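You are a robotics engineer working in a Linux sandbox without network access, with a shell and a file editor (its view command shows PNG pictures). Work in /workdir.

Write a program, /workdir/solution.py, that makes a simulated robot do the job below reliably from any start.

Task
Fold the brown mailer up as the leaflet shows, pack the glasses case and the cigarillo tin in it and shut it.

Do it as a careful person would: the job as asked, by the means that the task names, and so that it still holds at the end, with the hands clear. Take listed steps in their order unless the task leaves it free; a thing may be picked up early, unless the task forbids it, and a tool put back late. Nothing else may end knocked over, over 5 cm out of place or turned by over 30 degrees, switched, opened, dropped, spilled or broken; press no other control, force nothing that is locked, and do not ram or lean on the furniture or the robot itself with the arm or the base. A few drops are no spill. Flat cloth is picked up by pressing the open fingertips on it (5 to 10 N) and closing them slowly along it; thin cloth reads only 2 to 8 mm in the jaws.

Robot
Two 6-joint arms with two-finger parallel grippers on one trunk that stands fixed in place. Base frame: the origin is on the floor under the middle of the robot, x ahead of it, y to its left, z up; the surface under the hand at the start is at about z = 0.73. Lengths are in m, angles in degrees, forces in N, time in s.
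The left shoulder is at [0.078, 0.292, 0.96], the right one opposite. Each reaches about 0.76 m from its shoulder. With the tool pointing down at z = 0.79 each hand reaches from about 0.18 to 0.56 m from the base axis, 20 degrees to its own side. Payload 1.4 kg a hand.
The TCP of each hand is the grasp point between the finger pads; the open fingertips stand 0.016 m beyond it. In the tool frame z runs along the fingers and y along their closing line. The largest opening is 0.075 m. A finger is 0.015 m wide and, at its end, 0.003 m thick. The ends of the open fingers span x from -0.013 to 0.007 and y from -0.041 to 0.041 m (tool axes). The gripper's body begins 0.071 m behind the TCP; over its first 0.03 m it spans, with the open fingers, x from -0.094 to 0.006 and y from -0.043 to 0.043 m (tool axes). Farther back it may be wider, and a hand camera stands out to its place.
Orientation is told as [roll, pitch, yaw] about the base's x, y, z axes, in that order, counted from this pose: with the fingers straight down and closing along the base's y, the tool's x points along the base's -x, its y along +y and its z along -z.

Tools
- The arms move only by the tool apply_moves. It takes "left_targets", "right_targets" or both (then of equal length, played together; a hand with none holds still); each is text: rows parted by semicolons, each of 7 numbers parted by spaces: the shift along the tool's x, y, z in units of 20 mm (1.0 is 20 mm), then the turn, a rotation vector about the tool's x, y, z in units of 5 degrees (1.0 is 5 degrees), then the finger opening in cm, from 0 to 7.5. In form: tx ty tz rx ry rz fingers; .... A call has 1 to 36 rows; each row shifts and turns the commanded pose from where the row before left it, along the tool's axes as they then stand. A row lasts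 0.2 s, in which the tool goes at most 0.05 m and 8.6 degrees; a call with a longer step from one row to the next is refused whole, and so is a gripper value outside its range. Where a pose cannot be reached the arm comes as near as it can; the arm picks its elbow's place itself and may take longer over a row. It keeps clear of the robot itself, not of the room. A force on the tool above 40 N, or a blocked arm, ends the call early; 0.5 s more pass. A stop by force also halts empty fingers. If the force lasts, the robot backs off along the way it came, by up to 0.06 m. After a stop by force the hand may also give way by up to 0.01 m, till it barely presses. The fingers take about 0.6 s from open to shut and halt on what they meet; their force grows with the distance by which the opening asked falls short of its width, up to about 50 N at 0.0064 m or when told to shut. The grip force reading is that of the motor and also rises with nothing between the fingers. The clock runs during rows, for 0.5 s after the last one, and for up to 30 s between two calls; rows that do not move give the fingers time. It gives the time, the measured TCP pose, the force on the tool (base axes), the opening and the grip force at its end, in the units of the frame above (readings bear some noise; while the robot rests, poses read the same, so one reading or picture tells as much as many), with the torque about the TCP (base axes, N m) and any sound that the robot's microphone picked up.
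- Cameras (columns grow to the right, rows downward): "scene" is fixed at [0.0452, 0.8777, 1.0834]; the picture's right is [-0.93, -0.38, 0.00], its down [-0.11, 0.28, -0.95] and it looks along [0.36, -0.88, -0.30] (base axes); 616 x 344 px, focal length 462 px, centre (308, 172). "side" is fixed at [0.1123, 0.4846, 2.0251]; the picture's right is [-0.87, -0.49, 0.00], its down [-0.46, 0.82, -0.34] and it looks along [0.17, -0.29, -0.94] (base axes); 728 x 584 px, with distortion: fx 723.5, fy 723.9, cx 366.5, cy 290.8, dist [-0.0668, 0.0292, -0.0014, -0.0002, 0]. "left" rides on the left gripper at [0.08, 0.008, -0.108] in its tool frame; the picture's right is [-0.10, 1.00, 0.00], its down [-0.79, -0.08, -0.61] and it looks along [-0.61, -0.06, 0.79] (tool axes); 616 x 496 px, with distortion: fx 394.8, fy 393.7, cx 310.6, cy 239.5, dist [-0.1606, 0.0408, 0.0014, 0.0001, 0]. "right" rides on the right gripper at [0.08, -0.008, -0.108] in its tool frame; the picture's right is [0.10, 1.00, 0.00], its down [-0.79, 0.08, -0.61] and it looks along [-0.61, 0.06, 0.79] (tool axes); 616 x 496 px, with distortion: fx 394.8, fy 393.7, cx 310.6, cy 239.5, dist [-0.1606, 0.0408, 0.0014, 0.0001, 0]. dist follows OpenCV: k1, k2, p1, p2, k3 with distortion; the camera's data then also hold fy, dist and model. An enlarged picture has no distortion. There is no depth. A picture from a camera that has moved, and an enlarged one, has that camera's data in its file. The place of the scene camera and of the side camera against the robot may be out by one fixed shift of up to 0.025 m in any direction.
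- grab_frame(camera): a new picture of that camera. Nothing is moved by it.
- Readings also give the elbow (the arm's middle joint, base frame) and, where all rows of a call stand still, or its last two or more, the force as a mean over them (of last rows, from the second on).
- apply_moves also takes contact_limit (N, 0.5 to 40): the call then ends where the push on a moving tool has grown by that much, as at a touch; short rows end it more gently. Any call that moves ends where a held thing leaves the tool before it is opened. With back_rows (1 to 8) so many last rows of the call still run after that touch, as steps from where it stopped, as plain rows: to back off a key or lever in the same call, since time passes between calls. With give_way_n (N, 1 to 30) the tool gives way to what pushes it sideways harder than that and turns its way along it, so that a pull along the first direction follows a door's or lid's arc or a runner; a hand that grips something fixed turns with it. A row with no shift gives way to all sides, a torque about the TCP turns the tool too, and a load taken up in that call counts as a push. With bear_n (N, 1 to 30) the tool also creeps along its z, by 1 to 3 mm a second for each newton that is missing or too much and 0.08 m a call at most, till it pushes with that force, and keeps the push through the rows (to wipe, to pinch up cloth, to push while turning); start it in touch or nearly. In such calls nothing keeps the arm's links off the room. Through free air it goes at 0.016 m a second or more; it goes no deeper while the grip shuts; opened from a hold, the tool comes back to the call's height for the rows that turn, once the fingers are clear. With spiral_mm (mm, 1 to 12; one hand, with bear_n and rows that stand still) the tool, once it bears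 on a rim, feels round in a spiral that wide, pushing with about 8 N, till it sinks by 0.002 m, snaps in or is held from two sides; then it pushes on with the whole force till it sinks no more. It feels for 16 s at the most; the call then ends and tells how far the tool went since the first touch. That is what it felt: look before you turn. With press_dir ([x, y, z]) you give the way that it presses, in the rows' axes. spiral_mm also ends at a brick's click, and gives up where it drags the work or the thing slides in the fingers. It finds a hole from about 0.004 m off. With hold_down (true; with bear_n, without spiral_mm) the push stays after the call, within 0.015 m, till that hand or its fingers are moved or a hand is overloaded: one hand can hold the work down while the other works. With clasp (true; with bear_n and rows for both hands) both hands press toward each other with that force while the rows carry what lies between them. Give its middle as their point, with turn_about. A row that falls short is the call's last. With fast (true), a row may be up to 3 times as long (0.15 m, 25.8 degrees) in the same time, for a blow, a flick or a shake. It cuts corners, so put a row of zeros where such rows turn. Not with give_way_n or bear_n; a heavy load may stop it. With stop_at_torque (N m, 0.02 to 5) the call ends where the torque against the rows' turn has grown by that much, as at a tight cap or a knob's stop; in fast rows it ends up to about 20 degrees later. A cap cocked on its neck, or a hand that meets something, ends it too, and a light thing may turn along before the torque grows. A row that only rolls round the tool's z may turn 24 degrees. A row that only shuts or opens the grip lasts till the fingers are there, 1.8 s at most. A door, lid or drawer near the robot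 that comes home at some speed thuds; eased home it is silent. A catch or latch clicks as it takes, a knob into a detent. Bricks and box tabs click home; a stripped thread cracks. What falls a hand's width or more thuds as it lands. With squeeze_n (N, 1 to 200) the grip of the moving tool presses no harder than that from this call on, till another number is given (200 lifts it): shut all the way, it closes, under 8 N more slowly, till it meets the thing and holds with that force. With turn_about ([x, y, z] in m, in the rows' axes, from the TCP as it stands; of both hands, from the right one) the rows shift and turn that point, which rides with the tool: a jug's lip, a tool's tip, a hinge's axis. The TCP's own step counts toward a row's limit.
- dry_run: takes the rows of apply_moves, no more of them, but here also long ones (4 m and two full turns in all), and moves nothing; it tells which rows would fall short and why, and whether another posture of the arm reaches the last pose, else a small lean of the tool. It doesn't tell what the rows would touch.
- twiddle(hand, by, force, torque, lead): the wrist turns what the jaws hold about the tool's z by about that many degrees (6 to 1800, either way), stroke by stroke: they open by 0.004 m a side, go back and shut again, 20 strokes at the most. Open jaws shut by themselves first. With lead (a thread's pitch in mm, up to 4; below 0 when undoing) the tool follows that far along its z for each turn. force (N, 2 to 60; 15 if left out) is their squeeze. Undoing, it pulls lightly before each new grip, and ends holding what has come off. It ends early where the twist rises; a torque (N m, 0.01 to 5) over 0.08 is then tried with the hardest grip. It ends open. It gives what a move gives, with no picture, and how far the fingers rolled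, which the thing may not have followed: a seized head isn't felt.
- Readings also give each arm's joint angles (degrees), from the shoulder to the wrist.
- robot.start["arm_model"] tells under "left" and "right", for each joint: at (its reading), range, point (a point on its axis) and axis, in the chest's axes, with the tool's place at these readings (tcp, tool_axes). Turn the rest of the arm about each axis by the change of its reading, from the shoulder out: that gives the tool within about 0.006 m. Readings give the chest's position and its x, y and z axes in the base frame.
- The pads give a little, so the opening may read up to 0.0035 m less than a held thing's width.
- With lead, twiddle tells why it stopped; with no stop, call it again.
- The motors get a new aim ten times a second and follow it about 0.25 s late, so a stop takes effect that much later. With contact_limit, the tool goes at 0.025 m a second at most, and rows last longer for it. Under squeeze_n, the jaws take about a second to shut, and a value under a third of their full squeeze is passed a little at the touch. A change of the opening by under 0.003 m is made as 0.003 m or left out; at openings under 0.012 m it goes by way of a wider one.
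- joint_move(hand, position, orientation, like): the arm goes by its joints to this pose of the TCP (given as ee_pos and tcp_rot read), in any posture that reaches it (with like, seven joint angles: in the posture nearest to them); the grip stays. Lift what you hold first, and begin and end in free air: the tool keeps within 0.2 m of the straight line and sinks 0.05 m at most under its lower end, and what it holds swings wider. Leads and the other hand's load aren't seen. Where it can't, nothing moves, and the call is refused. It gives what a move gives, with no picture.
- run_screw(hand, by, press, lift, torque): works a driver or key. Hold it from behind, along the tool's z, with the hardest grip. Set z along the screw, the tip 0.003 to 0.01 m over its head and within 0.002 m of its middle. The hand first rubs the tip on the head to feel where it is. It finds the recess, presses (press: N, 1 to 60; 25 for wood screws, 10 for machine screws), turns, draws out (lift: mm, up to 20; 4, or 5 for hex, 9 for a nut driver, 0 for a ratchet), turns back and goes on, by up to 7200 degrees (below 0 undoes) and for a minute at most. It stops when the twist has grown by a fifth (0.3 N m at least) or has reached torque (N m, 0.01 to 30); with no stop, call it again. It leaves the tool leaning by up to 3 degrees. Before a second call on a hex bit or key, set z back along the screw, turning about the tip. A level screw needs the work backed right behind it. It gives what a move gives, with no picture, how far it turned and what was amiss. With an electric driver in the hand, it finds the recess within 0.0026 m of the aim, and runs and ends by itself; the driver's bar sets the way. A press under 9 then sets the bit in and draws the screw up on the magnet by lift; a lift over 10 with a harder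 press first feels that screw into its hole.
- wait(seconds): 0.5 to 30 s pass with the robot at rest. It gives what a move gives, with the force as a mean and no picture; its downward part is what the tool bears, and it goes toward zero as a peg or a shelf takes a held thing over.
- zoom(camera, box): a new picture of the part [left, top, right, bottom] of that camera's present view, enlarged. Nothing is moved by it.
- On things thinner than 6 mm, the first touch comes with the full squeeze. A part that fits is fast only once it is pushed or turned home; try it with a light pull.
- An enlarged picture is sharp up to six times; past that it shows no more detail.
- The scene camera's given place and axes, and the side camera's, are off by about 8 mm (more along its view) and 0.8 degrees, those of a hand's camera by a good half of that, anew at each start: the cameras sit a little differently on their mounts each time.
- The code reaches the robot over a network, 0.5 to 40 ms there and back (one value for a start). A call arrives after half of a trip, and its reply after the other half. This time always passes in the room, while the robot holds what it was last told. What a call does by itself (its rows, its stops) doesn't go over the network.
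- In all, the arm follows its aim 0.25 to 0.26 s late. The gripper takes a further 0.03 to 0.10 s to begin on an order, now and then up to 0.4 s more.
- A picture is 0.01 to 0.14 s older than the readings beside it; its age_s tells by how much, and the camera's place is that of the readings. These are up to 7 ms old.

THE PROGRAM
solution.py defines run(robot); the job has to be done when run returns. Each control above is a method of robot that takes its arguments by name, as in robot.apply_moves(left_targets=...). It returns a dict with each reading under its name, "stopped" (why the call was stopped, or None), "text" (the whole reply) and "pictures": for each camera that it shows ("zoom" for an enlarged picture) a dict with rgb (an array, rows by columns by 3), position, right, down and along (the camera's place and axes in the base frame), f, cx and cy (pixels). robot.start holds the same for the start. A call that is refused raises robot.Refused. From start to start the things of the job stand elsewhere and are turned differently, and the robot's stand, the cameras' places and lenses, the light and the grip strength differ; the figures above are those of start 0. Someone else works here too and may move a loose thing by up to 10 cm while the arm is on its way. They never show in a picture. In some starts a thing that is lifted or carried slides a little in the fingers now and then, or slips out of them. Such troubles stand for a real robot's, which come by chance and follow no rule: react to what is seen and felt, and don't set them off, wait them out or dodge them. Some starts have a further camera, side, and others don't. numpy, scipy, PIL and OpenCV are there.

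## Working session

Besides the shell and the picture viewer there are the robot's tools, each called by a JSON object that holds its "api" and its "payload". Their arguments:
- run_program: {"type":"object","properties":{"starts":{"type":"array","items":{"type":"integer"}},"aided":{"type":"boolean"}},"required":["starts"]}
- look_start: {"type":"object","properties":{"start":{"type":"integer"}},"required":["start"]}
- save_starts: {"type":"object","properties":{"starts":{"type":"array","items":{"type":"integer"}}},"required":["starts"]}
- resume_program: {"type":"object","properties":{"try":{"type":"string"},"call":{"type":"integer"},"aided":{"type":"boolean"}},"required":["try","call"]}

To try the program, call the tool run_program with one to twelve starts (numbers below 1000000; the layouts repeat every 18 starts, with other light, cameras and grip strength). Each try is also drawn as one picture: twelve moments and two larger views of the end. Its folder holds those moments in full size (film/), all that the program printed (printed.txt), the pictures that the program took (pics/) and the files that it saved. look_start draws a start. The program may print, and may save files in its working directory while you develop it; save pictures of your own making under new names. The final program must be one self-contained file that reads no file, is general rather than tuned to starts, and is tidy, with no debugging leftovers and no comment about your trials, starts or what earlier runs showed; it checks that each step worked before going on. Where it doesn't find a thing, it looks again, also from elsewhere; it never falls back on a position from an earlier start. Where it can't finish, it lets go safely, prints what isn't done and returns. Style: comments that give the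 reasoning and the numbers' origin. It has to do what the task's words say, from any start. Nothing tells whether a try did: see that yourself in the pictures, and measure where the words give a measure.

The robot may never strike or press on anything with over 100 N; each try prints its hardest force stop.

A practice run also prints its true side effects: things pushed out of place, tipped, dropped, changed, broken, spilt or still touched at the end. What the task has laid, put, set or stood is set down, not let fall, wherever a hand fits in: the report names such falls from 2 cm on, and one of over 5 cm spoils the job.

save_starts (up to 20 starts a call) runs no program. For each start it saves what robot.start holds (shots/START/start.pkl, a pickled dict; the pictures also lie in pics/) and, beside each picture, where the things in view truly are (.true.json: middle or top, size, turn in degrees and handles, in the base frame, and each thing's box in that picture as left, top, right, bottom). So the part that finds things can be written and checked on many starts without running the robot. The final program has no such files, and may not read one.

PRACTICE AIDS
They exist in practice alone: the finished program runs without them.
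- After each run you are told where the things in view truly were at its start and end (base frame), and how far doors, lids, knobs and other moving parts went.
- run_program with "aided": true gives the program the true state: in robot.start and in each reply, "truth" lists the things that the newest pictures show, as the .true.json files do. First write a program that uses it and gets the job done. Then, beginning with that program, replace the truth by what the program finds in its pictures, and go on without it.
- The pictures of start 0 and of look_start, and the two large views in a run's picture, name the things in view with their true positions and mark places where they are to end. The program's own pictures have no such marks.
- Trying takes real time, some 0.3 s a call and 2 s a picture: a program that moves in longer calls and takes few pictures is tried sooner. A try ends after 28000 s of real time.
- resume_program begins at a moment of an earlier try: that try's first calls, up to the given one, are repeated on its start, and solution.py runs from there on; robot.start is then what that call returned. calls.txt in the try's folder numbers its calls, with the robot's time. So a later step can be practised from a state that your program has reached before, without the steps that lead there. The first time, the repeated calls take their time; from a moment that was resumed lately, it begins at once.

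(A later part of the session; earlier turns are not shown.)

```bash
cd /workdir && ls dev && wc -l dev/*.py && cat dev/e22.py dev/steps.py
```

```text
an1.py
an2.py
apex.py
arm.py
arm_old.py
base.py
base_old.py
body.py
dbg.py
dbg_old.py
e1.py
e10.py
e11.py
e12.py
e13.py
e14.py
e15.py
e16.py
e17.py
e18.py
e19.py
e2.py
e20.py
e21.py
e22.py
e23.py
e3.py
e4.py
e5.py
e6.py
e7.py
e8.py
e9.py
est.py
fitclear.py
job.py
loc.py
map.py
mk.sh
pnp.py
rect.py
rect2.py
sheet.py
sim.py
steps.py
t2.py
vis.py
    36 dev/an1.py
    16 dev/an2.py
    28 dev/apex.py
   200 dev/arm.py
   142 dev/arm_old.py
    68 dev/base.py
   119 dev/base_old.py
    23 dev/body.py
   103 dev/dbg.py
    85 dev/dbg_old.py
    26 dev/e1.py
    38 dev/e10.py
    40 dev/e11.py
    38 dev/e12.py
    25 dev/e13.py
    18 dev/e14.py
     9 dev/e15.py
    15 dev/e16.py
    21 dev/e17.py
    26 dev/e18.py
    22 dev/e19.py
     8 dev/e2.py
    26 dev/e20.py
    28 dev/e21.py
     3 dev/e22.py
    14 dev/e23.py
    40 dev/e3.py
    12 dev/e4.py
    30 dev/e5.py
    18 dev/e6.py
    28 dev/e7.py
    26 dev/e8.py
    25 dev/e9.py
   176 dev/est.py
    53 dev/fitclear.py
   289 dev/job.py
    54 dev/loc.py
    19 dev/map.py
    63 dev/pnp.py
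    18 dev/rect.py
    11 dev/rect2.py
    17 dev/sheet.py
   198 dev/sim.py
     2 dev/steps.py
    10 dev/t2.py
   113 dev/vis.py
  2379 total
def run(robot):
    j = load(robot, '/workdir/runs/030_start2/s2.pkl')
    play(j, STEPS, 2, 11)
L_, R_ = HANDS
STEPS=[('back_ear',L_),('drag',L_,np.array([0.385,0.14,np.radians(-3)])),('front_wall',L_),('front_ear',L_),('side_up',L_,44,100),('back_ear',R_),('front_ear',R_),('side_up',R_,90,112),('back_wall',L_),('roll',R_),('let_go',L_),('raise_side',L_),('roll',L_)]
```

{"api": "resume_program", "payload": {"try": "030_start2", "call": 50, "aided": true}}

```text
start 2: the program ran to its end; ended at 321 s after 168 calls; force stops 0; side effects: none; picture: runs/039_start2/film.png
truly, at the start (base frame, m): brown mailer middle [0.346, 0.14, 0.731], turned -106.0 degrees; glasses case middle [0.405, -0.208, 0.748], turned -117.0 degrees; brown mailer inside top [0.35, 0.138, 0.733], turned -106.0 degrees; cigarillo tin middle [0.483, -0.248, 0.747], turned -117.0 degrees; brown mailer left outer wall middle [0.383, 0.267, 0.731], turned to -0.0 degrees (shut 90.0, open 0.0); brown mailer front wall middle [0.257, 0.165, 0.731], turned to 0.0 degrees (shut 90.0, open 0.0); brown mailer left front ear middle [0.291, 0.281, 0.731], turned to -0.0 degrees (shut 90.0, open 0.0); brown mailer back wall middle [0.435, 0.114, 0.731], turned to -0.0 degrees (shut 90.0, open 0.0); brown mailer left wall top middle [0.393, 0.303, 0.731], turned to 0.0 degrees (shut 90.0, open 0.0); brown mailer left back ear middle [0.468, 0.231, 0.731], turned to 0.0 degrees (shut 90.0, open 0.0); brown mailer left inner wall middle [0.403, 0.338, 0.731], turned to 0.0 degrees (shut 90.0, open 0.0); brown mailer right outer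 wall middle [0.309, 0.012, 0.731], turned to -0.0 degrees (shut 90.0, open 0.0); brown mailer right front ear middle [0.224, 0.048, 0.731], turned to -0.0 degrees (shut 90.0, open 0.0); brown mailer right back ear middle [0.4, -0.002, 0.731], turned to 0.0 degrees (shut 90.0, open 0.0); brown mailer lid middle [0.523, 0.088, 0.731], turned to -0.0 degrees (shut 90.0, open 0.0); brown mailer left lid wing middle [0.554, 0.196, 0.731], turned to 0.0 degrees (shut 90.0, open 0.0)
truly, at the end (base frame, m): brown mailer middle [0.382, 0.145, 0.731], turned -91.0 degrees; glasses case middle [0.405, -0.208, 0.748], turned -117.0 degrees; brown mailer inside top [0.386, 0.145, 0.733], turned -91.0 degrees; cigarillo tin middle [0.483, -0.248, 0.747], turned -117.0 degrees; brown mailer right front ear middle [0.347, 0.05, 0.765], turned to 89.5 degrees (shut 90.0, open 0.0); brown mailer right wall top middle [0.381, 0.05, 0.8], turned to 88.1 degrees (shut 90.0, open 0.0); brown mailer right inner wall middle [0.381, 0.054, 0.766], turned to 91.3 degrees (shut 90.0, open 0.0); brown mailer right outer wall middle [0.381, 0.047, 0.766], turned to 89.6 degrees (shut 90.0, open 0.0); brown mailer left front ear middle [0.349, 0.243, 0.765], turned to 85.0 degrees (shut 90.0, open 0.0); brown mailer left back ear middle [0.417, 0.241, 0.765], turned to 86.7 degrees (shut 90.0, open 0.0); brown mailer right back ear middle [0.415, 0.05, 0.765], turned to 89.5 degrees (shut 90.0, open 0.0); brown mailer left inner wall middle [0.384, 0.32, 0.796], turned to 6.6 degrees (shut 90.0, open 0.0); brown mailer left outer wall middle [0.384, 0.275, 0.745], turned to 23.2 degrees (shut 90.0, open 0.0); brown mailer left lid wing middle [0.45, 0.257, 0.857], turned to 0.0 degrees (shut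 90.0, open 0.0); brown mailer left wall top middle [0.384, 0.307, 0.762], turned to 40.5 degrees (shut 90.0, open 0.0); brown mailer front wall middle [0.322, 0.146, 0.765], turned to 87.9 degrees (shut 90.0, open 0.0)
truly, parts that move: brown mailer left outer wall turns from 90 (shut) to 0 (open) degrees: -0 at the start, -0 to 49.1 on the way, 23.2 at the end; brown mailer front wall turns from 90 (shut) to 0 (open) degrees: 0 at the start, 0 to 149.3 on the way, 87.9 at the end; brown mailer left front ear turns from 90 (shut) to 0 (open) degrees: -0 at the start, -35.1 to 153.1 on the way, 85 at the end; brown mailer back wall turns from 90 (shut) to 0 (open) degrees: -0 at the start, -0.4 to 91.2 on the way, 87.5 at the end; brown mailer left wall top turns from 90 (shut) to 0 (open) degrees: 0 at the start, 0 to 77.4 on the way, 40.5 at the end; brown mailer left back ear turns from 90 (shut) to 0 (open) degrees: 0 at the start, 0 to 90.6 on the way, 86.7 at the end; brown mailer left inner wall turns from 90 (shut) to 0 (open) degrees: 0 at the start, 0 to 19.5 on the way, 6.6 at the end; brown mailer right outer wall turns from 90 (shut) to 0 (open) degrees: -0 at the start, -0 to 90.4 on the way, 89.6 at the end
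=46 box 380 142 -4 t0 | [88. 95. 24.] F[ 0. -1.  0.] [-12. -11.   7.] F[-3. -4. 24.]
271.6 #173 up | bearL=90 back=60 box 379 143 -3 t0 | [50. 94. 39.] F[ 5. -0. -2.] [-13. -11.   8.] F[-3. -5. 24.]
274.1 #176 rest | bearL=87 back=21 box 379 143 -3 t0 | [78. 93. 42.] F[-2. -0.  1.] [-12. -11.   7.] F[-3. -4. 25.]
274.1 #177 best 0.026 -12 |  box 379 143 -3 t0 | [78. 93. 42.] F[-2. -0.  1.] [-12. -11.   7.] F[-3. -4. 25.]
275.9 #178 astride | lid=-2 box 379 143 -3 t0 | [85. 94. 30.] F[-4.  0.  0.] [-12. -11.   7.] F[-3. -4. 24.]
281.8 #181 up | bearL=89 back=80 box 379 143 -3 t0 | [36. 94. 33.] F[2. 1. 4.] [-13. -11.   7.] F[-3. -4. 23.]
284.1 #184 rest | bearL=87 back=30 box 379 143 -3 t0 | [62. 93. 44.] F[-2.  1.  0.] [-12. -11.   7.] F[-3. -5. 25.]
284.1 #185 best 0.029 -12 |  box 379 143 -3 t0 | [62. 93. 44.] F[-2.  1.  0.] [-12. -11.   7.] F[-3. -5. 25.]
285.9 #186 astride |  box 379 143 -3 t0 | [81. 93. 32.] F[-4.  1.  0.] [-12. -11.   7.] F[-2. -5. 24.]
291.8 #189 up | bearL=90 back=91 box 379 143 -3 t0 | [33. 94. 30.] F[ 0. -0.  6.] [-12. -11.   7.] F[-3. -5. 23.]
295.6 #193 held | back=88 box 379 143 -3 t0 | [35. 95. 32.] F[-1.  0.  8.] [ -3.  -8. 115.] F[ 0.  0. -2.]
SAVED s9 at call 194
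-- 9 roll right
295.6 #194 best 0.040 (15, 40) |  box 379 143 -3 t0 | [35. 95. 32.] F[-1.  0.  8.] [ -3.  -8. 115.] F[ 0.  0. -2.]
303.0 #196 swung | topR=60 outerR=90 fearR=90 box 379 143 -3 t0 | [35. 95. 32.] F[-1. -0.  8.] [ 11. -80.  66.] F[-1. -5.  4.]
304.8 #198 down | bearL=90 topR=91 innerR=21 box 378 145 -3 t0 | [35. 97. 32.] F[-0.  0.  9.] [ 11. -74.  51.] F[-2. -6.  4.]
306.5 #200 down | innerR=58 topR=94 box 378 146 -3 t0 | [35. 97. 32.] F[-2.  0. 10.] [ 14. -79.  32.] F[-1. -5.  4.]
308.2 #202 down | innerR=73 topR=90 box 378 146 -3 t0 | [35. 97. 32.] F[ 1. -1.  6.] [ 14. -84.  28.] F[-3.  1. 11.]
311.0 #205 pinched 0.0086 | innerR=108 bearL=89 topR=72 box 382 145 -1 t0 | [35. 98. 32.] F[-1.  0.  8.] [ 22. -91.  29.] F[-2. -1.  6.]
312.5 #207 pressed 0.0125 CLICK | innerR=93 topR=86 box 382 145 -1 t0 | [35. 98. 32.] F[0. 0. 5.] [ 22. -89.  22.] F[-4. -2. 12.]
314.3 #209 pinched  | topR=88 box 382 145 -1 t0 | [35. 98. 32.] F[2. 0. 4.] [ 22. -89.  22.] F[-5. -2. 24.]
317.7 #213 free | innerR=91 box 382 145 -1 t0 | [35. 95. 32.] F[-1.  1.  9.] [-34. -91.  68.] F[ 1.  3. -1.]
SAVED s10 at call 214
-- 10 let_go left
321.0 #217 free | bearL=87 front=88 box 382 145 -1 t0 | [-14.  91.  93.] F[ 2.  0. -0.] [-35. -94.  67.] F[ 1.  2. -0.]
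SAVED s11 at call 218
```

View /workdir/runs/039_start2/film.png

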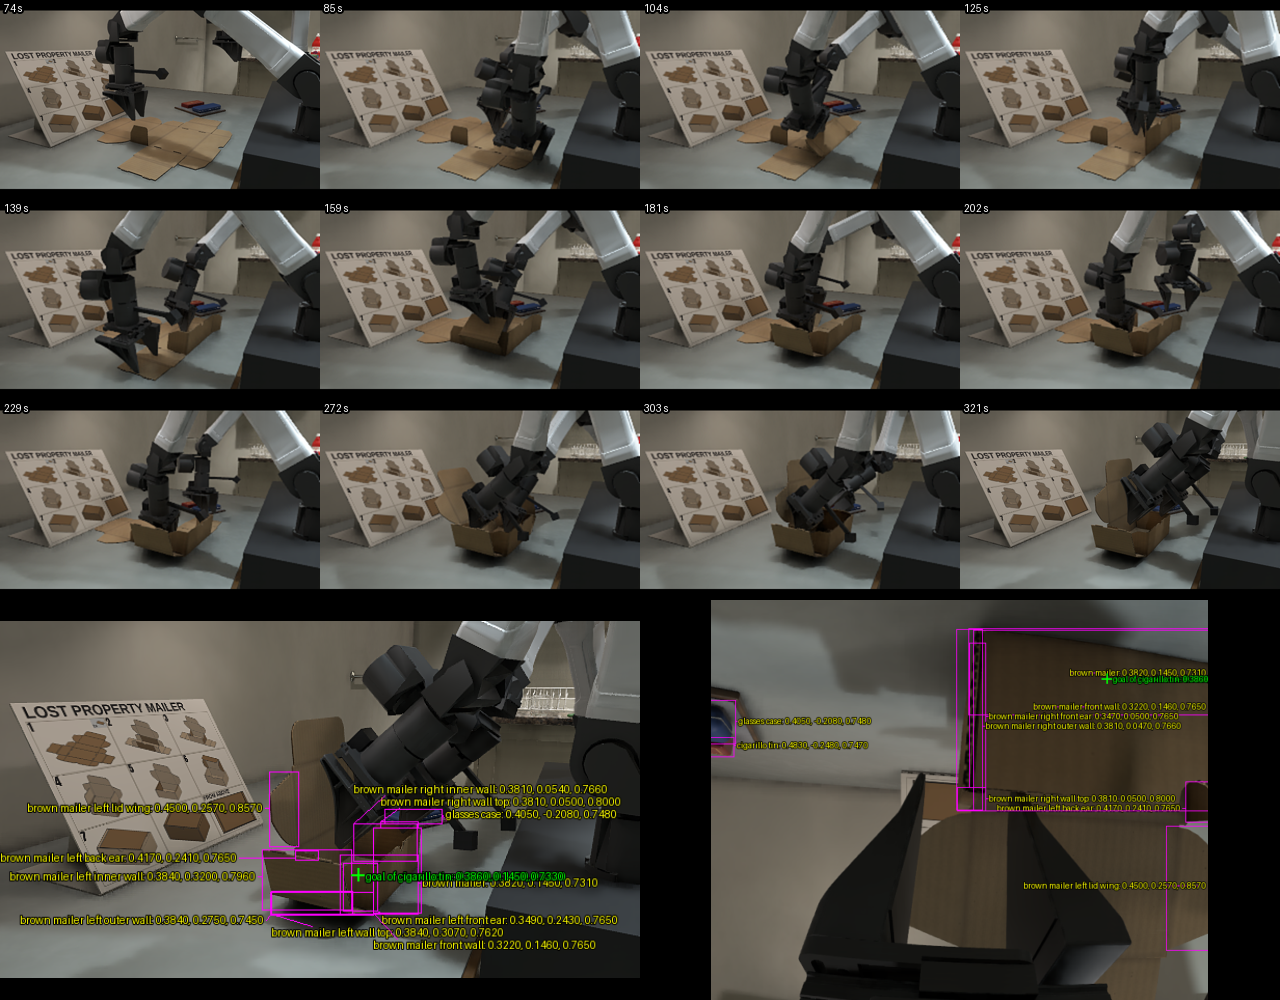

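```bash
cd /workdir; grep SAVED runs/039_start2/printed.txt; cat dev/base.py dev/job.py
```

```text
SAVED s3 at call 72
SAVED s4 at call 84
SAVED s5 at call 107
SAVED s6 at call 129
SAVED s7 at call 144
SAVED s8 at call 165
SAVED s9 at call 194
SAVED s10 at call 214
SAVED s11 at call 218
import re
from collections import namedtuple

import numpy as np
import cv2
from scipy.spatial.distance import cdist
from scipy.spatial.transform import Rotation as Rot

R0 = np.diag([-1.0, 1.0, -1.0])
UP = np.array([0.0, 0.0, 1.0])
HANDS = ('left', 'right')

def unit(v):
    v = np.asarray(v, float)
    return v / np.linalg.norm(v)

def turn(axis, deg):
    return Rot.from_rotvec(unit(axis) * np.radians(deg)).as_matrix()

def from_rpy(rpy):
    return Rot.from_euler('xyz', rpy, degrees=True).as_matrix() @ R0

def to_rpy(R):
    return Rot.from_matrix(R @ R0).as_euler('xyz', degrees=True)

def rotvec(R):
    return cv2.Rodrigues(np.ascontiguousarray(R))[0].ravel()

def rotmat(v):
    return cv2.Rodrigues(np.asarray(v, float))[0]

class Kin:
    def __init__(self, m, chest):
        k = [0, 1, 3, 4, 5, 6]
        self.at = np.radians(np.array(m['at'])[k])
        self.lim = np.radians(np.array(m['range'])[k])
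        self.pt = np.array(m['point'])[k] + chest
        self.ax = np.array([unit(m['axis'][i]) for i in k])
        self.p0 = np.array(m['tcp']) + chest
        u, _, vt = np.linalg.svd(np.array(m['tool_axes']).T)
        self.R0 = u @ vt
    def fk(self, q):
        R, t = np.eye(3), np.zeros(3)
        pts, axs = [], []
        for i in range(6):
            pts.append(R @ self.pt[i] + t); axs.append(R @ self.ax[i])
            Ri = rotmat(self.ax[i] * (q[i] - self.at[i]))
            t = t + R @ (self.pt[i] - Ri @ self.pt[i]); R = R @ Ri
        return R @ self.p0 + t, R @ self.R0, np.array(pts), np.array(axs)
    def jac(self, q):
        p, R, pts, axs = self.fk(q)
        return p, R, np.vstack([np.cross(axs, p - pts).T, axs.T])
    def guess(self, p):
        d = p - self.pt[0]
        return np.array([np.arctan2(d[1], d[0]) * self.ax[0, 2], 0.9, 1.5, 0.7, 1.57, 0])
    def ik(self, p, R, q0, n=40):
        q = np.array(q0, float)
        W = np.array([1, 1, 1, .2, .2, .2])
        for _ in range(n):
            pc, Rc, J = self.jac(q)
            e = np.r_[p - pc, rotvec(R @ Rc.T)] * W
            if np.linalg.norm(e) < 3e-5: break
            J = J * W[:, None]
            dq = np.linalg.solve(J.T @ J + 1e-5 * np.eye(6), J.T @ e)
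            dq *= min(1, 0.4 / np.abs(dq).max())
            q = np.clip(q + dq, self.lim[:, 0], self.lim[:, 1])
        return q, np.linalg.norm(e)


CREASE = {'left': 'L', 'right': 'R'}
NOBODY = Sweep(1, None, None)
MOMENT = 1.26
LID = ('lid', 'flap', 'wingL', 'wingR')

def lean(yaw=0, pitch=0, roll=0):
    """Hand attitude in the box frame; pitch points the fingers toward the lid, roll toward the left."""
    return turn(U, roll) @ turn(V, -pitch) @ turn(UP, yaw) @ R0

def rise(e, deg):
    """Along a panel that lay in direction e and has risen by deg, and the way in which it folds on."""
    t = np.radians(deg)
    return e * np.cos(t) + UP * np.sin(t), UP * np.cos(t) - e * np.sin(t)

def slack(w, up=0.0):
    return w._replace(p=w.p + UP * up, force=FREE)

def few(ways, n=5):
    return [ways[i] for i in np.linspace(0, len(ways) - 1, n).round().astype(int)]

def via(keys, n):
    """n rows evenly along a table of key values."""
    keys = np.array(keys, float)
    return np.column_stack([np.interp(np.linspace(0, len(keys) - 1, n), range(len(keys)), k) for k in keys.T])

Panel = namedtuple('Panel', 'names hinge e length width')

class Job(Rig):
    def angle(self, *names):
        return sum(self.world.angles()[n] for n in names)
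    def lift_off(self, h, by=0.04):
        a = self.arm[h].aim
        self.move({h: [slack(a), slack(a, by)]})
    def holds(self, h, spots, press):
        s = SIDE[h]
        leans = [(0, 10, 20), (0, 25, 35), (-30, 20, 30), (-60, 10, 20), (-60, 20, 35), (0, 10, 45), (-30, 35, 20), (-30, 30, 45), (-90, 0, 45), (30, 25, 30), (0, 45, 15), (0, 25, 20), (-30, 20, 15), (0, 25, 5)]
        return [self.way((u, v, 3), lean(s * yaw, pitch, -s * roll), 0, (0, 0, -press)) for u, v in spots for yaw, pitch, roll in leans]
    def hold(self, h, w):
        if self.arm[h].aim.force.any(): self.lift_off(h)
        if self.room(h, [slack(w, 0.03), w]) < 0.005: self.park(OTHER[h])
        self.travel(h, slack(w, 0.02))
        self.move({h: [slack(w), w]}, step=0.01)
    def park(self, h):
        if self.arm[h].aim.force.any(): self.lift_off(h)
        self.travel(h, Way(np.array([0.3, 0.42 if h == 'left' else -0.25, 0.97]), R0, 7.5))
    def pairing(self, h, options, plan, spots, press=16, **folds):
        """An option for hand h, and a place for the other hand to hold the card down, that leave both of them most room."""
        g = OTHER[h]
        holds = [(w, self.sweep(g, [w])) for w in self.holds(g, spots, press)]
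        holds = [(w, b) for w, b in holds if b.spare > 0 and all(self.world.off_card(b.true[b.true[:, 2] > TABLE + 0.03], f) > 0.002 for f in [{}] + [{n: a * k for n, a in folds.items()} for k in np.linspace(0.12, 1, 8) if folds])]
        found = [(-1, None, None)]
        for o in options:
            mine = self.sweep(h, plan(o))
            if mine.spare < -0.006: continue
            if self.angle('back') > 60: mine = mine._replace(spare=min(mine.spare, self.world.off_card(mine.true, only=LID) + 0.01))
            found += [(min(mine.spare, b.spare + 0.005, gap(mine, b), 0.016), o, w) for w, b in holds]
            if max(f[0] for f in found) > 0.015: break
        return max(found, key=lambda f: f[0])
    def pair(self, h, options, plan, spots, **kw):
        """Has the other hand hold the card down, and gives the option for hand h."""
        g = OTHER[h]
        now = self.arm[g].aim
        if now.force.any() and min(np.linalg.norm(self.inB(now.p + now.R @ TIP)[:2] - s) for s in spots) < 15:
            try: return self.best(h, options[:3], plan, least=0.005)
            except Halt: pass
        spare, o, w = self.pairing(h, options, plan, spots, **kw)
        if spare < -0.006: raise Halt('no room for both arms (%.3f)' % spare)
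        self.note('pair %.3f %s hold %s %s' % (spare, o, self.inB(w.p + w.R @ TIP).round(), to_rpy(self.world.frame()[0].T @ w.R).round()))
        self.hold(g, w)
        return o
    def edge_lift(self, P, R):
        c, e, L = P.hinge, P.e, P.length
        need = MOMENT * P.width / L
        N = 1 + 3 * need if len(P.names) == 1 else 5
        pad = np.sign(R[:, 1] @ e)
        at = lambda r, z, f=(0, 0, 0): self.way(c + e * r + UP * z, R, 7.5, f, pad)
        near = [at(L + 7, 30), at(L + 6, 8)]
        bite = [at(L + 6, 0, -3 * UP), at(L, 0, -4.5 * e - 1.5 * UP), at(L, 0, -N * e)]
        lift = []
        for deg in range(5, 51 + 20 * (len(P.names) - 1), 5):
            r, t = rise(e, deg)
            lift.append(self.way(c + r * L, R, 7.5, t * need * min(1, deg / 20) - r * N * (1 - deg / 150), pad))
        return near, bite, lift, [at(r @ e * L + 10, r[2] * L + 2), at(L + 9, L * 0.6)]
    def push(self, c, e, L, deg, need, R, grip, drop=12):
        """The pad of the outer finger against the underside of a panel of length L that stands at deg."""
        r, t = rise(e, deg)
        down = R[:, 2] - np.cross(e, UP) * (R[:, 2] @ np.cross(e, UP))
        down = unit(down)
        tip = r * L + down * min(drop, L * r[2] - 4) if down @ t < 0 else r * (L - drop)
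        return self.way(c + UP * 1.5 + tip - t * 1.5, R, grip, need * (t - r * np.interp(deg, (20, 45, 90), (1.5, 1, 0))), np.sign(R[:, 1] @ e))
    def overfold(self, P, R, grip, start, top):
        need = MOMENT * P.width / (P.length - 8)
        more = 2.6 if P.names == ['front'] else 1
        ways = [self.push(P.hinge, P.e, P.length, deg, need * np.interp(deg, (start, start + 18, 130, 150), (0.3, 1, 1, more)), R, grip) for deg in np.linspace(start, top, 24)]
        return [slack(ways[0])._replace(p=ways[0].p + self.world.frame()[0] @ P.e * 0.01)] + ways
    def brace(self, h, force):
        """The holding hand h leans against this push."""
        w = self.arm[h].aim
        f = -0.5 * force[:3] * [1, 1, 0] + w.force[:3] * UP
        return w._replace(force=np.r_[f, np.cross(w.R @ TIP, f)])
    def work(self, h, ways, step, rest=0):
        """Hand h pushes along these way points while the holding hand leans against each push."""
        ways = fill(self.arm[h].aim, ways, step, 7)
        self.move({h: ways, OTHER[h]: [self.brace(OTHER[h], w.force) for w in ways]}, step=0.05, deg=8, rest=rest)
    def raise_edge(self, h, P, R):
        near = self.edge_lift(P(), R)[0]
        self.travel(h, near[0])
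        self.move({h: near[1:]}, step=0.012)
        self.look(h)
        near, bite, lift, off = self.edge_lift(P(), R)
        self.move({h: near[1:]})
        self.settle(h)
        self.move({h: bite[:1]}, step=0.004)
        self.move({h: bite[1:2]}, step=0.003)
        self.work(h, bite[2:] + lift, 0.006); self.note('lifted')
        self.work(h, off, 0.01)
        self.look(h); self.note('let go')
        if self.angle(*P().names) < 8: raise Halt('the %s did not come up' % P().names[-1])
    def crease_flat(self, h, panel, attitude, options, top, spots):
        """options: (place along the hinge, lean along the hinge, tilt while folding over)"""
        def plan(o):
            near, bite, lift, _ = self.edge_lift(panel(o), attitude(o, 7))
            return [near[1], bite[2], lift[-1]] + few(self.overfold(panel(o), attitude(o, o[2]), o[3], 20, top))
        o = self.pair(h, options, plan, spots, **{panel(options[0]).names[0]: top})
        P, R = panel(o), attitude(o, o[2])
        self.raise_edge(h, lambda: P, attitude(o, 7))
        ways = self.overfold(P, R, o[3], self.angle(*P.names), top)
        self.move({h: [slack(ways[0], 0.02), ways[0]]}, step=0.015)
        self.work(h, ways[1:], 0.007, rest=12); self.note('over')
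        back = [slack(w) for w in self.overfold(P, R, o[3], 0.6 * top - 15, top)[:0:-4]]
        self.work(h, back + [slack(back[-1], 0.04)], 0.015)
        self.look(h); self.note('rest')
    def back_ear(self, h):
        s = SIDE[h]
        self.crease_flat(h, lambda o: Panel(['bear' + CREASE[h]], np.array([o[0], s * 95, 0]), s * V, 54.3, 62), lambda o, tilt: lean(0, o[1], -s * tilt),
                         [(88, p, t, 3) for p in (0, 12, 24, 36) for t in (10, 25, 40)], 150, [(30, -s * 20), (30, -s * 50), (10, -s * 50)])
    def front_wall(self, h):
        s = SIDE[h]
        self.crease_flat(h, lambda o: Panel(['front'], np.array([-59, s * o[0], 0]), -U, 68, 190), lambda o, tilt: turn(V, -tilt) @ lean(s * 90, 0, -s * o[1]),
                         [(v, r, 7, g) for r in (0, 12, 24) for v in (30, 45) for g in (7.5, 5)], 157, [(28, 0), (28, -s * 15)])
    def side_panel(self, h, u):
        return Panel(['top' + CREASE[h], 'inner' + CREASE[h]], np.array([u, SIDE[h] * 170, 0]), SIDE[h] * V, 68.3, 112)
    def inner_hinge(self, h, u, outer, hook):
        """Where the inner wall turns, with the bend shared alike by the two creases of the top strip."""
        e = SIDE[h] * V
        return U * u + e * 98.2 + rise(e, outer)[0] * 68.1 + rise(e, outer + hook / 2)[0] * 6.7
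    def side_up(self, h, outer, fold_to):
        s = SIDE[h]
        def path(o, hook):
            keys = [(0, hook), (5, 45), (0.3 * outer, 55), (0.55 * outer, 55), (0.83 * outer, 55), (outer, 65), (outer, 90), (outer, fold_to)]
            return [self.push(self.inner_hinge(h, o[0], A, K), s * V, 65.3, A + K, 1.8, lean(0, o[1], -s * o[2]), 3, drop=15) for A, K in via(keys, 29)]
        def plan(o):
            near, bite, lift, _ = self.edge_lift(self.side_panel(h, o[0]), lean(0, o[1], -s * 7))
            return [near[1], bite[2], lift[-1]] + few(path(o, 20))
        o = self.pair(h, [(-5, p, t) for p in (0, 12, 24, 36) for t in (15, 30)], plan, [(10, -s * 30), (10, -s * 55), (-12, -s * 20), (-12, -s * 45)])
        P = self.side_panel(h, o[0])
        self.raise_edge(h, lambda: P, lean(0, o[1], -s * 7))
        ways = path(o, self.angle(*P.names))
        first = slack(ways[0])._replace(p=ways[0].p + self.world.frame()[0] @ P.e * 0.01)
        self.move({h: [slack(first, 0.02), first]}, step=0.015)
        self.work(h, ways, 0.01, rest=8); self.note('over')
        self.work(h, [slack(w, 0.003) for w in ways[:12:-3]] + [slack(ways[13], 0.05)], 0.015)
        self.look(h); self.note('rest')
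    def raise_side(self, h):
        """Pushes the outer wall up with the shut fingers, while the other hand holds the base down."""
        s = SIDE[h]
        def path(o, start):
            return [self.push(np.array([o[0], s * 98.2, 0]), s * V, 69.6, deg - 3, np.interp(deg, (start, start + 15), (0.5, 2.5)), lean(0, o[1], -s * o[2]), 0, drop=16) for deg in np.linspace(start, 95, 12)]
        o = self.pair(h, [(0, p, t) for p in (30, 40, 20) for t in (40, 30)], lambda o: few(path(o, 17)), [(-10, -s * 30), (-10, -s * 50), (10, -s * 40)])
        ways = path(o, self.angle('outer' + CREASE[h]))
        first = slack(ways[0])._replace(p=ways[0].p + self.world.frame()[0] @ V * s * 0.02)
        self.travel(h, slack(first, 0.02))
        self.move({h: [first, ways[0]]}, step=0.012); self.note('under')
        self.work(h, ways, 0.01, rest=8); self.note('over')
        self.work(h, [slack(w) for w in ways[:2:-2]], 0.015)
        self.look(h); self.note('rest')
    def on_panel(self, name, uv, along, edge, grip, force=(0, 0, 0), **folds):
        """The jaws astride a panel, folded as given: fingertips at uv of the blank, fingers along one way of it, their straight edge facing another."""
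        Rs, ts = fold({**self.world.angles(), **folds})
        R, t = Rs[NAMES.index(name)], ts[NAMES.index(name)]
        z = unit(along); x = unit(edge - z * (z @ edge))
        return self.way(R @ [*uv, 0] + t * 1000, R @ np.column_stack([x, np.cross(z, x), z]), grip, force)
    def front_ear(self, h):
        s, name = SIDE[h], 'fear' + CREASE[h]
        def at(o, deg, grip=0, wall=85):
            return self.on_panel(name, (-98, s * 130), turn(UP, s * o[0]) @ U, -s * V, grip, **{'front': wall, name: deg})
        def astride(o, deg, wall=85, spare=0, push=0):
            """The hand is turned to o[1] already; its nearer pad lies against the end of the ear, which stands at deg."""
            w, behind = at(o, o[1], 0, wall), np.radians(o[1] - deg)
            grip = min(7.5, 4 + (o[1] - ear) * 0.07)
            off = w.R[:, 1] * np.sign(w.R[:, 1] @ (at(o, o[1] - 10, 0, wall).p - w.p))
            shift = w.R[:, 0] * max(0, 46 - 54 * np.cos(behind)) + off * (54 * np.sin(behind) + 1.5 + spare - grip * 5) - UP * 10
            return Way(w.p + shift / 1000, w.R, grip, np.r_[-off * push, np.cross(w.R @ TIP, -off * push) * 0.5])
        ear, clear = self.angle(name), lambda o: np.interp(o[1] - ear, (0, 35), (18, 7))
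        options = [(lean, ear + ahead) for ahead in (0, 20, 35, 50, 62, 72) for lean in (0, -15, 15, -30, 30)]
        o = self.pair(h, options, lambda o: [astride(o, ear, spare=clear(o)), at(o, 55), at(o, 100), at(o, 153)], [(30, -s * 20), (30, -s * 50), (10, -s * 50)], **{name: 153})
        self.travel(h, slack(astride(o, ear, self.angle('front'), clear(o)), 0.05))
        self.look(h)
        ear, wall = self.angle(name), self.angle('front')
        self.move({h: [astride(o, ear, wall, clear(o))]}); self.note('astride')
        wall = 91
        drawn = [astride(o, deg, wall, 0, 2.5) for deg in np.arange(ear, o[1] - 22, 7)]
        self.move({h: drawn + [at(o, o[1], self.arm[h].aim.grip, wall), at(o, o[1], 0, wall)]}, step=0.01, rest=2, squeeze_n=20); self.note('gripped')
        self.move({h: [at(o, deg, 0, wall) for deg in np.arange(153, o[1], -8)[::-1]]}, deg=8.3, rest=12); self.note('over')
        self.move({h: [at(o, deg, 0, wall) for deg in range(140, 89, -10)] + [at(o, 90, 2, wall)]}, rest=1)
        self.lift_off(h, 0.05)
        self.look(h); self.note('rest')
    def on_ear(self, h, deg, pitch, grip=0, force=(0, 0, 0), depth=26):
        """Astride the standing back ear, with the back wall risen by deg."""
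        r, t = rise(U, deg)
        return self.way(U * 59 + SIDE[h] * V * 95 + UP * 1.5 + r * 33 + t * depth, lean(0, pitch, 0), grip, force)
    def back_wall(self, h):
        """Swings the back wall up by its ear, in strokes, and keeps it pressed down there."""
        s, g = SIDE[h], OTHER[h]
        def stroke(start, pitch):
            end = min(94, start + 48 - pitch)
            return [self.on_ear(h, deg, 48 - end + deg, 0, -UP * np.interp(deg, (55, 90), (0, 6))) for deg in np.linspace(start, end, 9)], end
        for _ in range(5):
            start = self.angle('back')
            pitch = self.pair(h, [p for p in (-20, -12, -4, 4, 12, 20) if p > start - 56], lambda p: few(stroke(start, p)[0], 3), [(-10, -s * 10), (10, -s * 20), (-20, -s * 30)], back=90)
            if start < 5:
                self.travel(h, slack(stroke(start, pitch)[0][0], 0.045)._replace(grip=4))
                self.look(h)
            ways, end = stroke(start, pitch)
            self.move({h: [slack(ways[0])._replace(grip=3)]}, step=0.015); self.note('astride')
            self.move({h: [slack(ways[0])]}, rest=2, squeeze_n=50)
            self.move({h: ways}, rest=3); self.note('up')
            if end > 88: break
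            back = few(ways[::-1], 9)[:1 + int(8 * 24 / (end - start))]
            self.move({h: back + [slack(back[-1])._replace(grip=3)]}, rest=1)
            self.look(h); self.note('rest')
        self.move({h: [self.on_ear(h, 91, 45, 0, -10 * UP)]})
        self.lift_off(g, 0.11)
        self.look(g); self.note('held')
    def roll(self, h):
        s = SIDE[h]; e = s * V
        names = [n + CREASE[h] for n in ('outer', 'top', 'inner')]
        def at(o, v, z, tilt, grip, inward, down):
            return self.way((o[0], s * v, z), lean(0, o[1], -s * tilt), grip, -e * inward - UP * down, s)
        def swing(o, A, K):
            out = []
            for a, k, r, need in via([(A - 12, K, 20, 0), (A, K, 20, 0.3), ((A + 82) / 2, 66, 22, 2), (82, 70, 28, 2.7)], 10):
                along, t = rise(e, a + k)
                p = self.inner_hinge(h, 0, a, 10) + UP * 1.5 + along * r - t * 1.5
                out.append(at(o, p @ e + 42, p[2] - 42, 45, 6, -need * t @ e, -need * t[2]))
            return out
        keys = [(47, 45, 6, 2.5, 2), (48, 30, 5.4, 3, 2.5), (47, 15, 4.8, 3, 3), (43, 5, 4, 2.5, 4), (36, 0, 3.2, 2, 5), (29, 0, 2.4, 1, 5), (24, 0, 1.6, 0, 3)]
        shut = lambda o: [at(o, 99.7, *k) for k in via(keys, 19)]
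        heel = lambda z, f: self.way((-36, s * 94.8, z), lean(0, 47, 0), 0, -f * UP, tip=HEEL)
        options, plan = [(15, 40), (20, 46), (5, 32)], lambda o: few(swing(o, 48, 63), 3) + few(shut(o), 3) + [heel(70, 22)]
        o = self.best(h, options, plan) if self.arm[OTHER[h]].aim.p[2] > TABLE + 0.03 else self.pair(h, options, plan, [(-10, -s * 30), (-10, -s * 50), (10, -s * 40)])
        ways = swing(o, self.angle(names[0]), self.angle(*names[1:]))
        self.travel(h, slack(ways[0], 0.02))
        self.move({h: ways + shut(o)[:1]}, step=0.01); self.note('swung')
        for k in range(1, 19, 6):
            self.move({h: shut(o)[k:k + 6]}, step=0.01); self.note('down' + ' CLICK' * ('click' in self.last['text']))
        self.move({h: [heel(82, 0)._replace(grip=1.6)]}, step=0.01)
        self.move({h: [heel(82, 0)]}, rest=3, squeeze_n=50); self.note('pinched %.4f' % self.arm[h].opening + ' CLICK' * ('click' in self.last['text']))
        g = 1.25
        for f in (6, 14):
            if 'click' in self.last['text']: break
            self.move({h: [heel(70, f)._replace(grip=g)]}, step=0.004, rest=2); self.note('pressed %.4f ' % self.arm[h].opening + 'CLICK' * ('click' in self.last['text']))
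        self.move({h: [heel(70, f)]}, rest=3); self.note('pinched ' + 'CLICK' * ('click' in self.last['text']))
        self.let_go(h)
    def let_go(self, h, grip=4, by=0.08):
        w = slack(self.arm[h].aim)
        self.move({h: [w, w._replace(grip=grip)]}, rest=1)
        self.move({h: [w._replace(p=w.p - w.R[:, 2] * by, grip=grip)]})
        self.look(h); self.note('free')
    def carried(self, w, pose):
        """The way point w, moved along with the mailer from where that lies to this pose."""
        Rb, c = self.world.frame()
        D = rotmat(UP * pose[2]) @ Rb.T
        return Way(np.r_[pose[:2], TABLE] + D @ (w.p - c), D @ w.R, w.grip, np.r_[D @ w.force[:3], D @ w.force[3:]])
    def drag(self, h, goal):
        self.park(OTHER[h])
        def path(o):
            now = self.world.x[self.world.at['box']]
            return [self.carried(self.on_ear(h, 0, o, 0, -UP), now + (goal - now) * t) for t in np.linspace(0, 1, 5)]
        o = self.best(h, [0, 12, 24, -12, 36], path)
        self.travel(h, slack(self.on_ear(h, 0, o, 4), 0.045))
        self.look(h)
        self.move({h: [self.on_ear(h, 0, o, 4)]}, step=0.015)
        self.move({h: [self.on_ear(h, 0, o)]}, rest=2, squeeze_n=50)
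        self.move({h: path(o)}, step=0.012, deg=3)
        self.settle(h)
        self.world.x[self.world.at['box']] = goal
        self.let_go(h, by=0.05)
```

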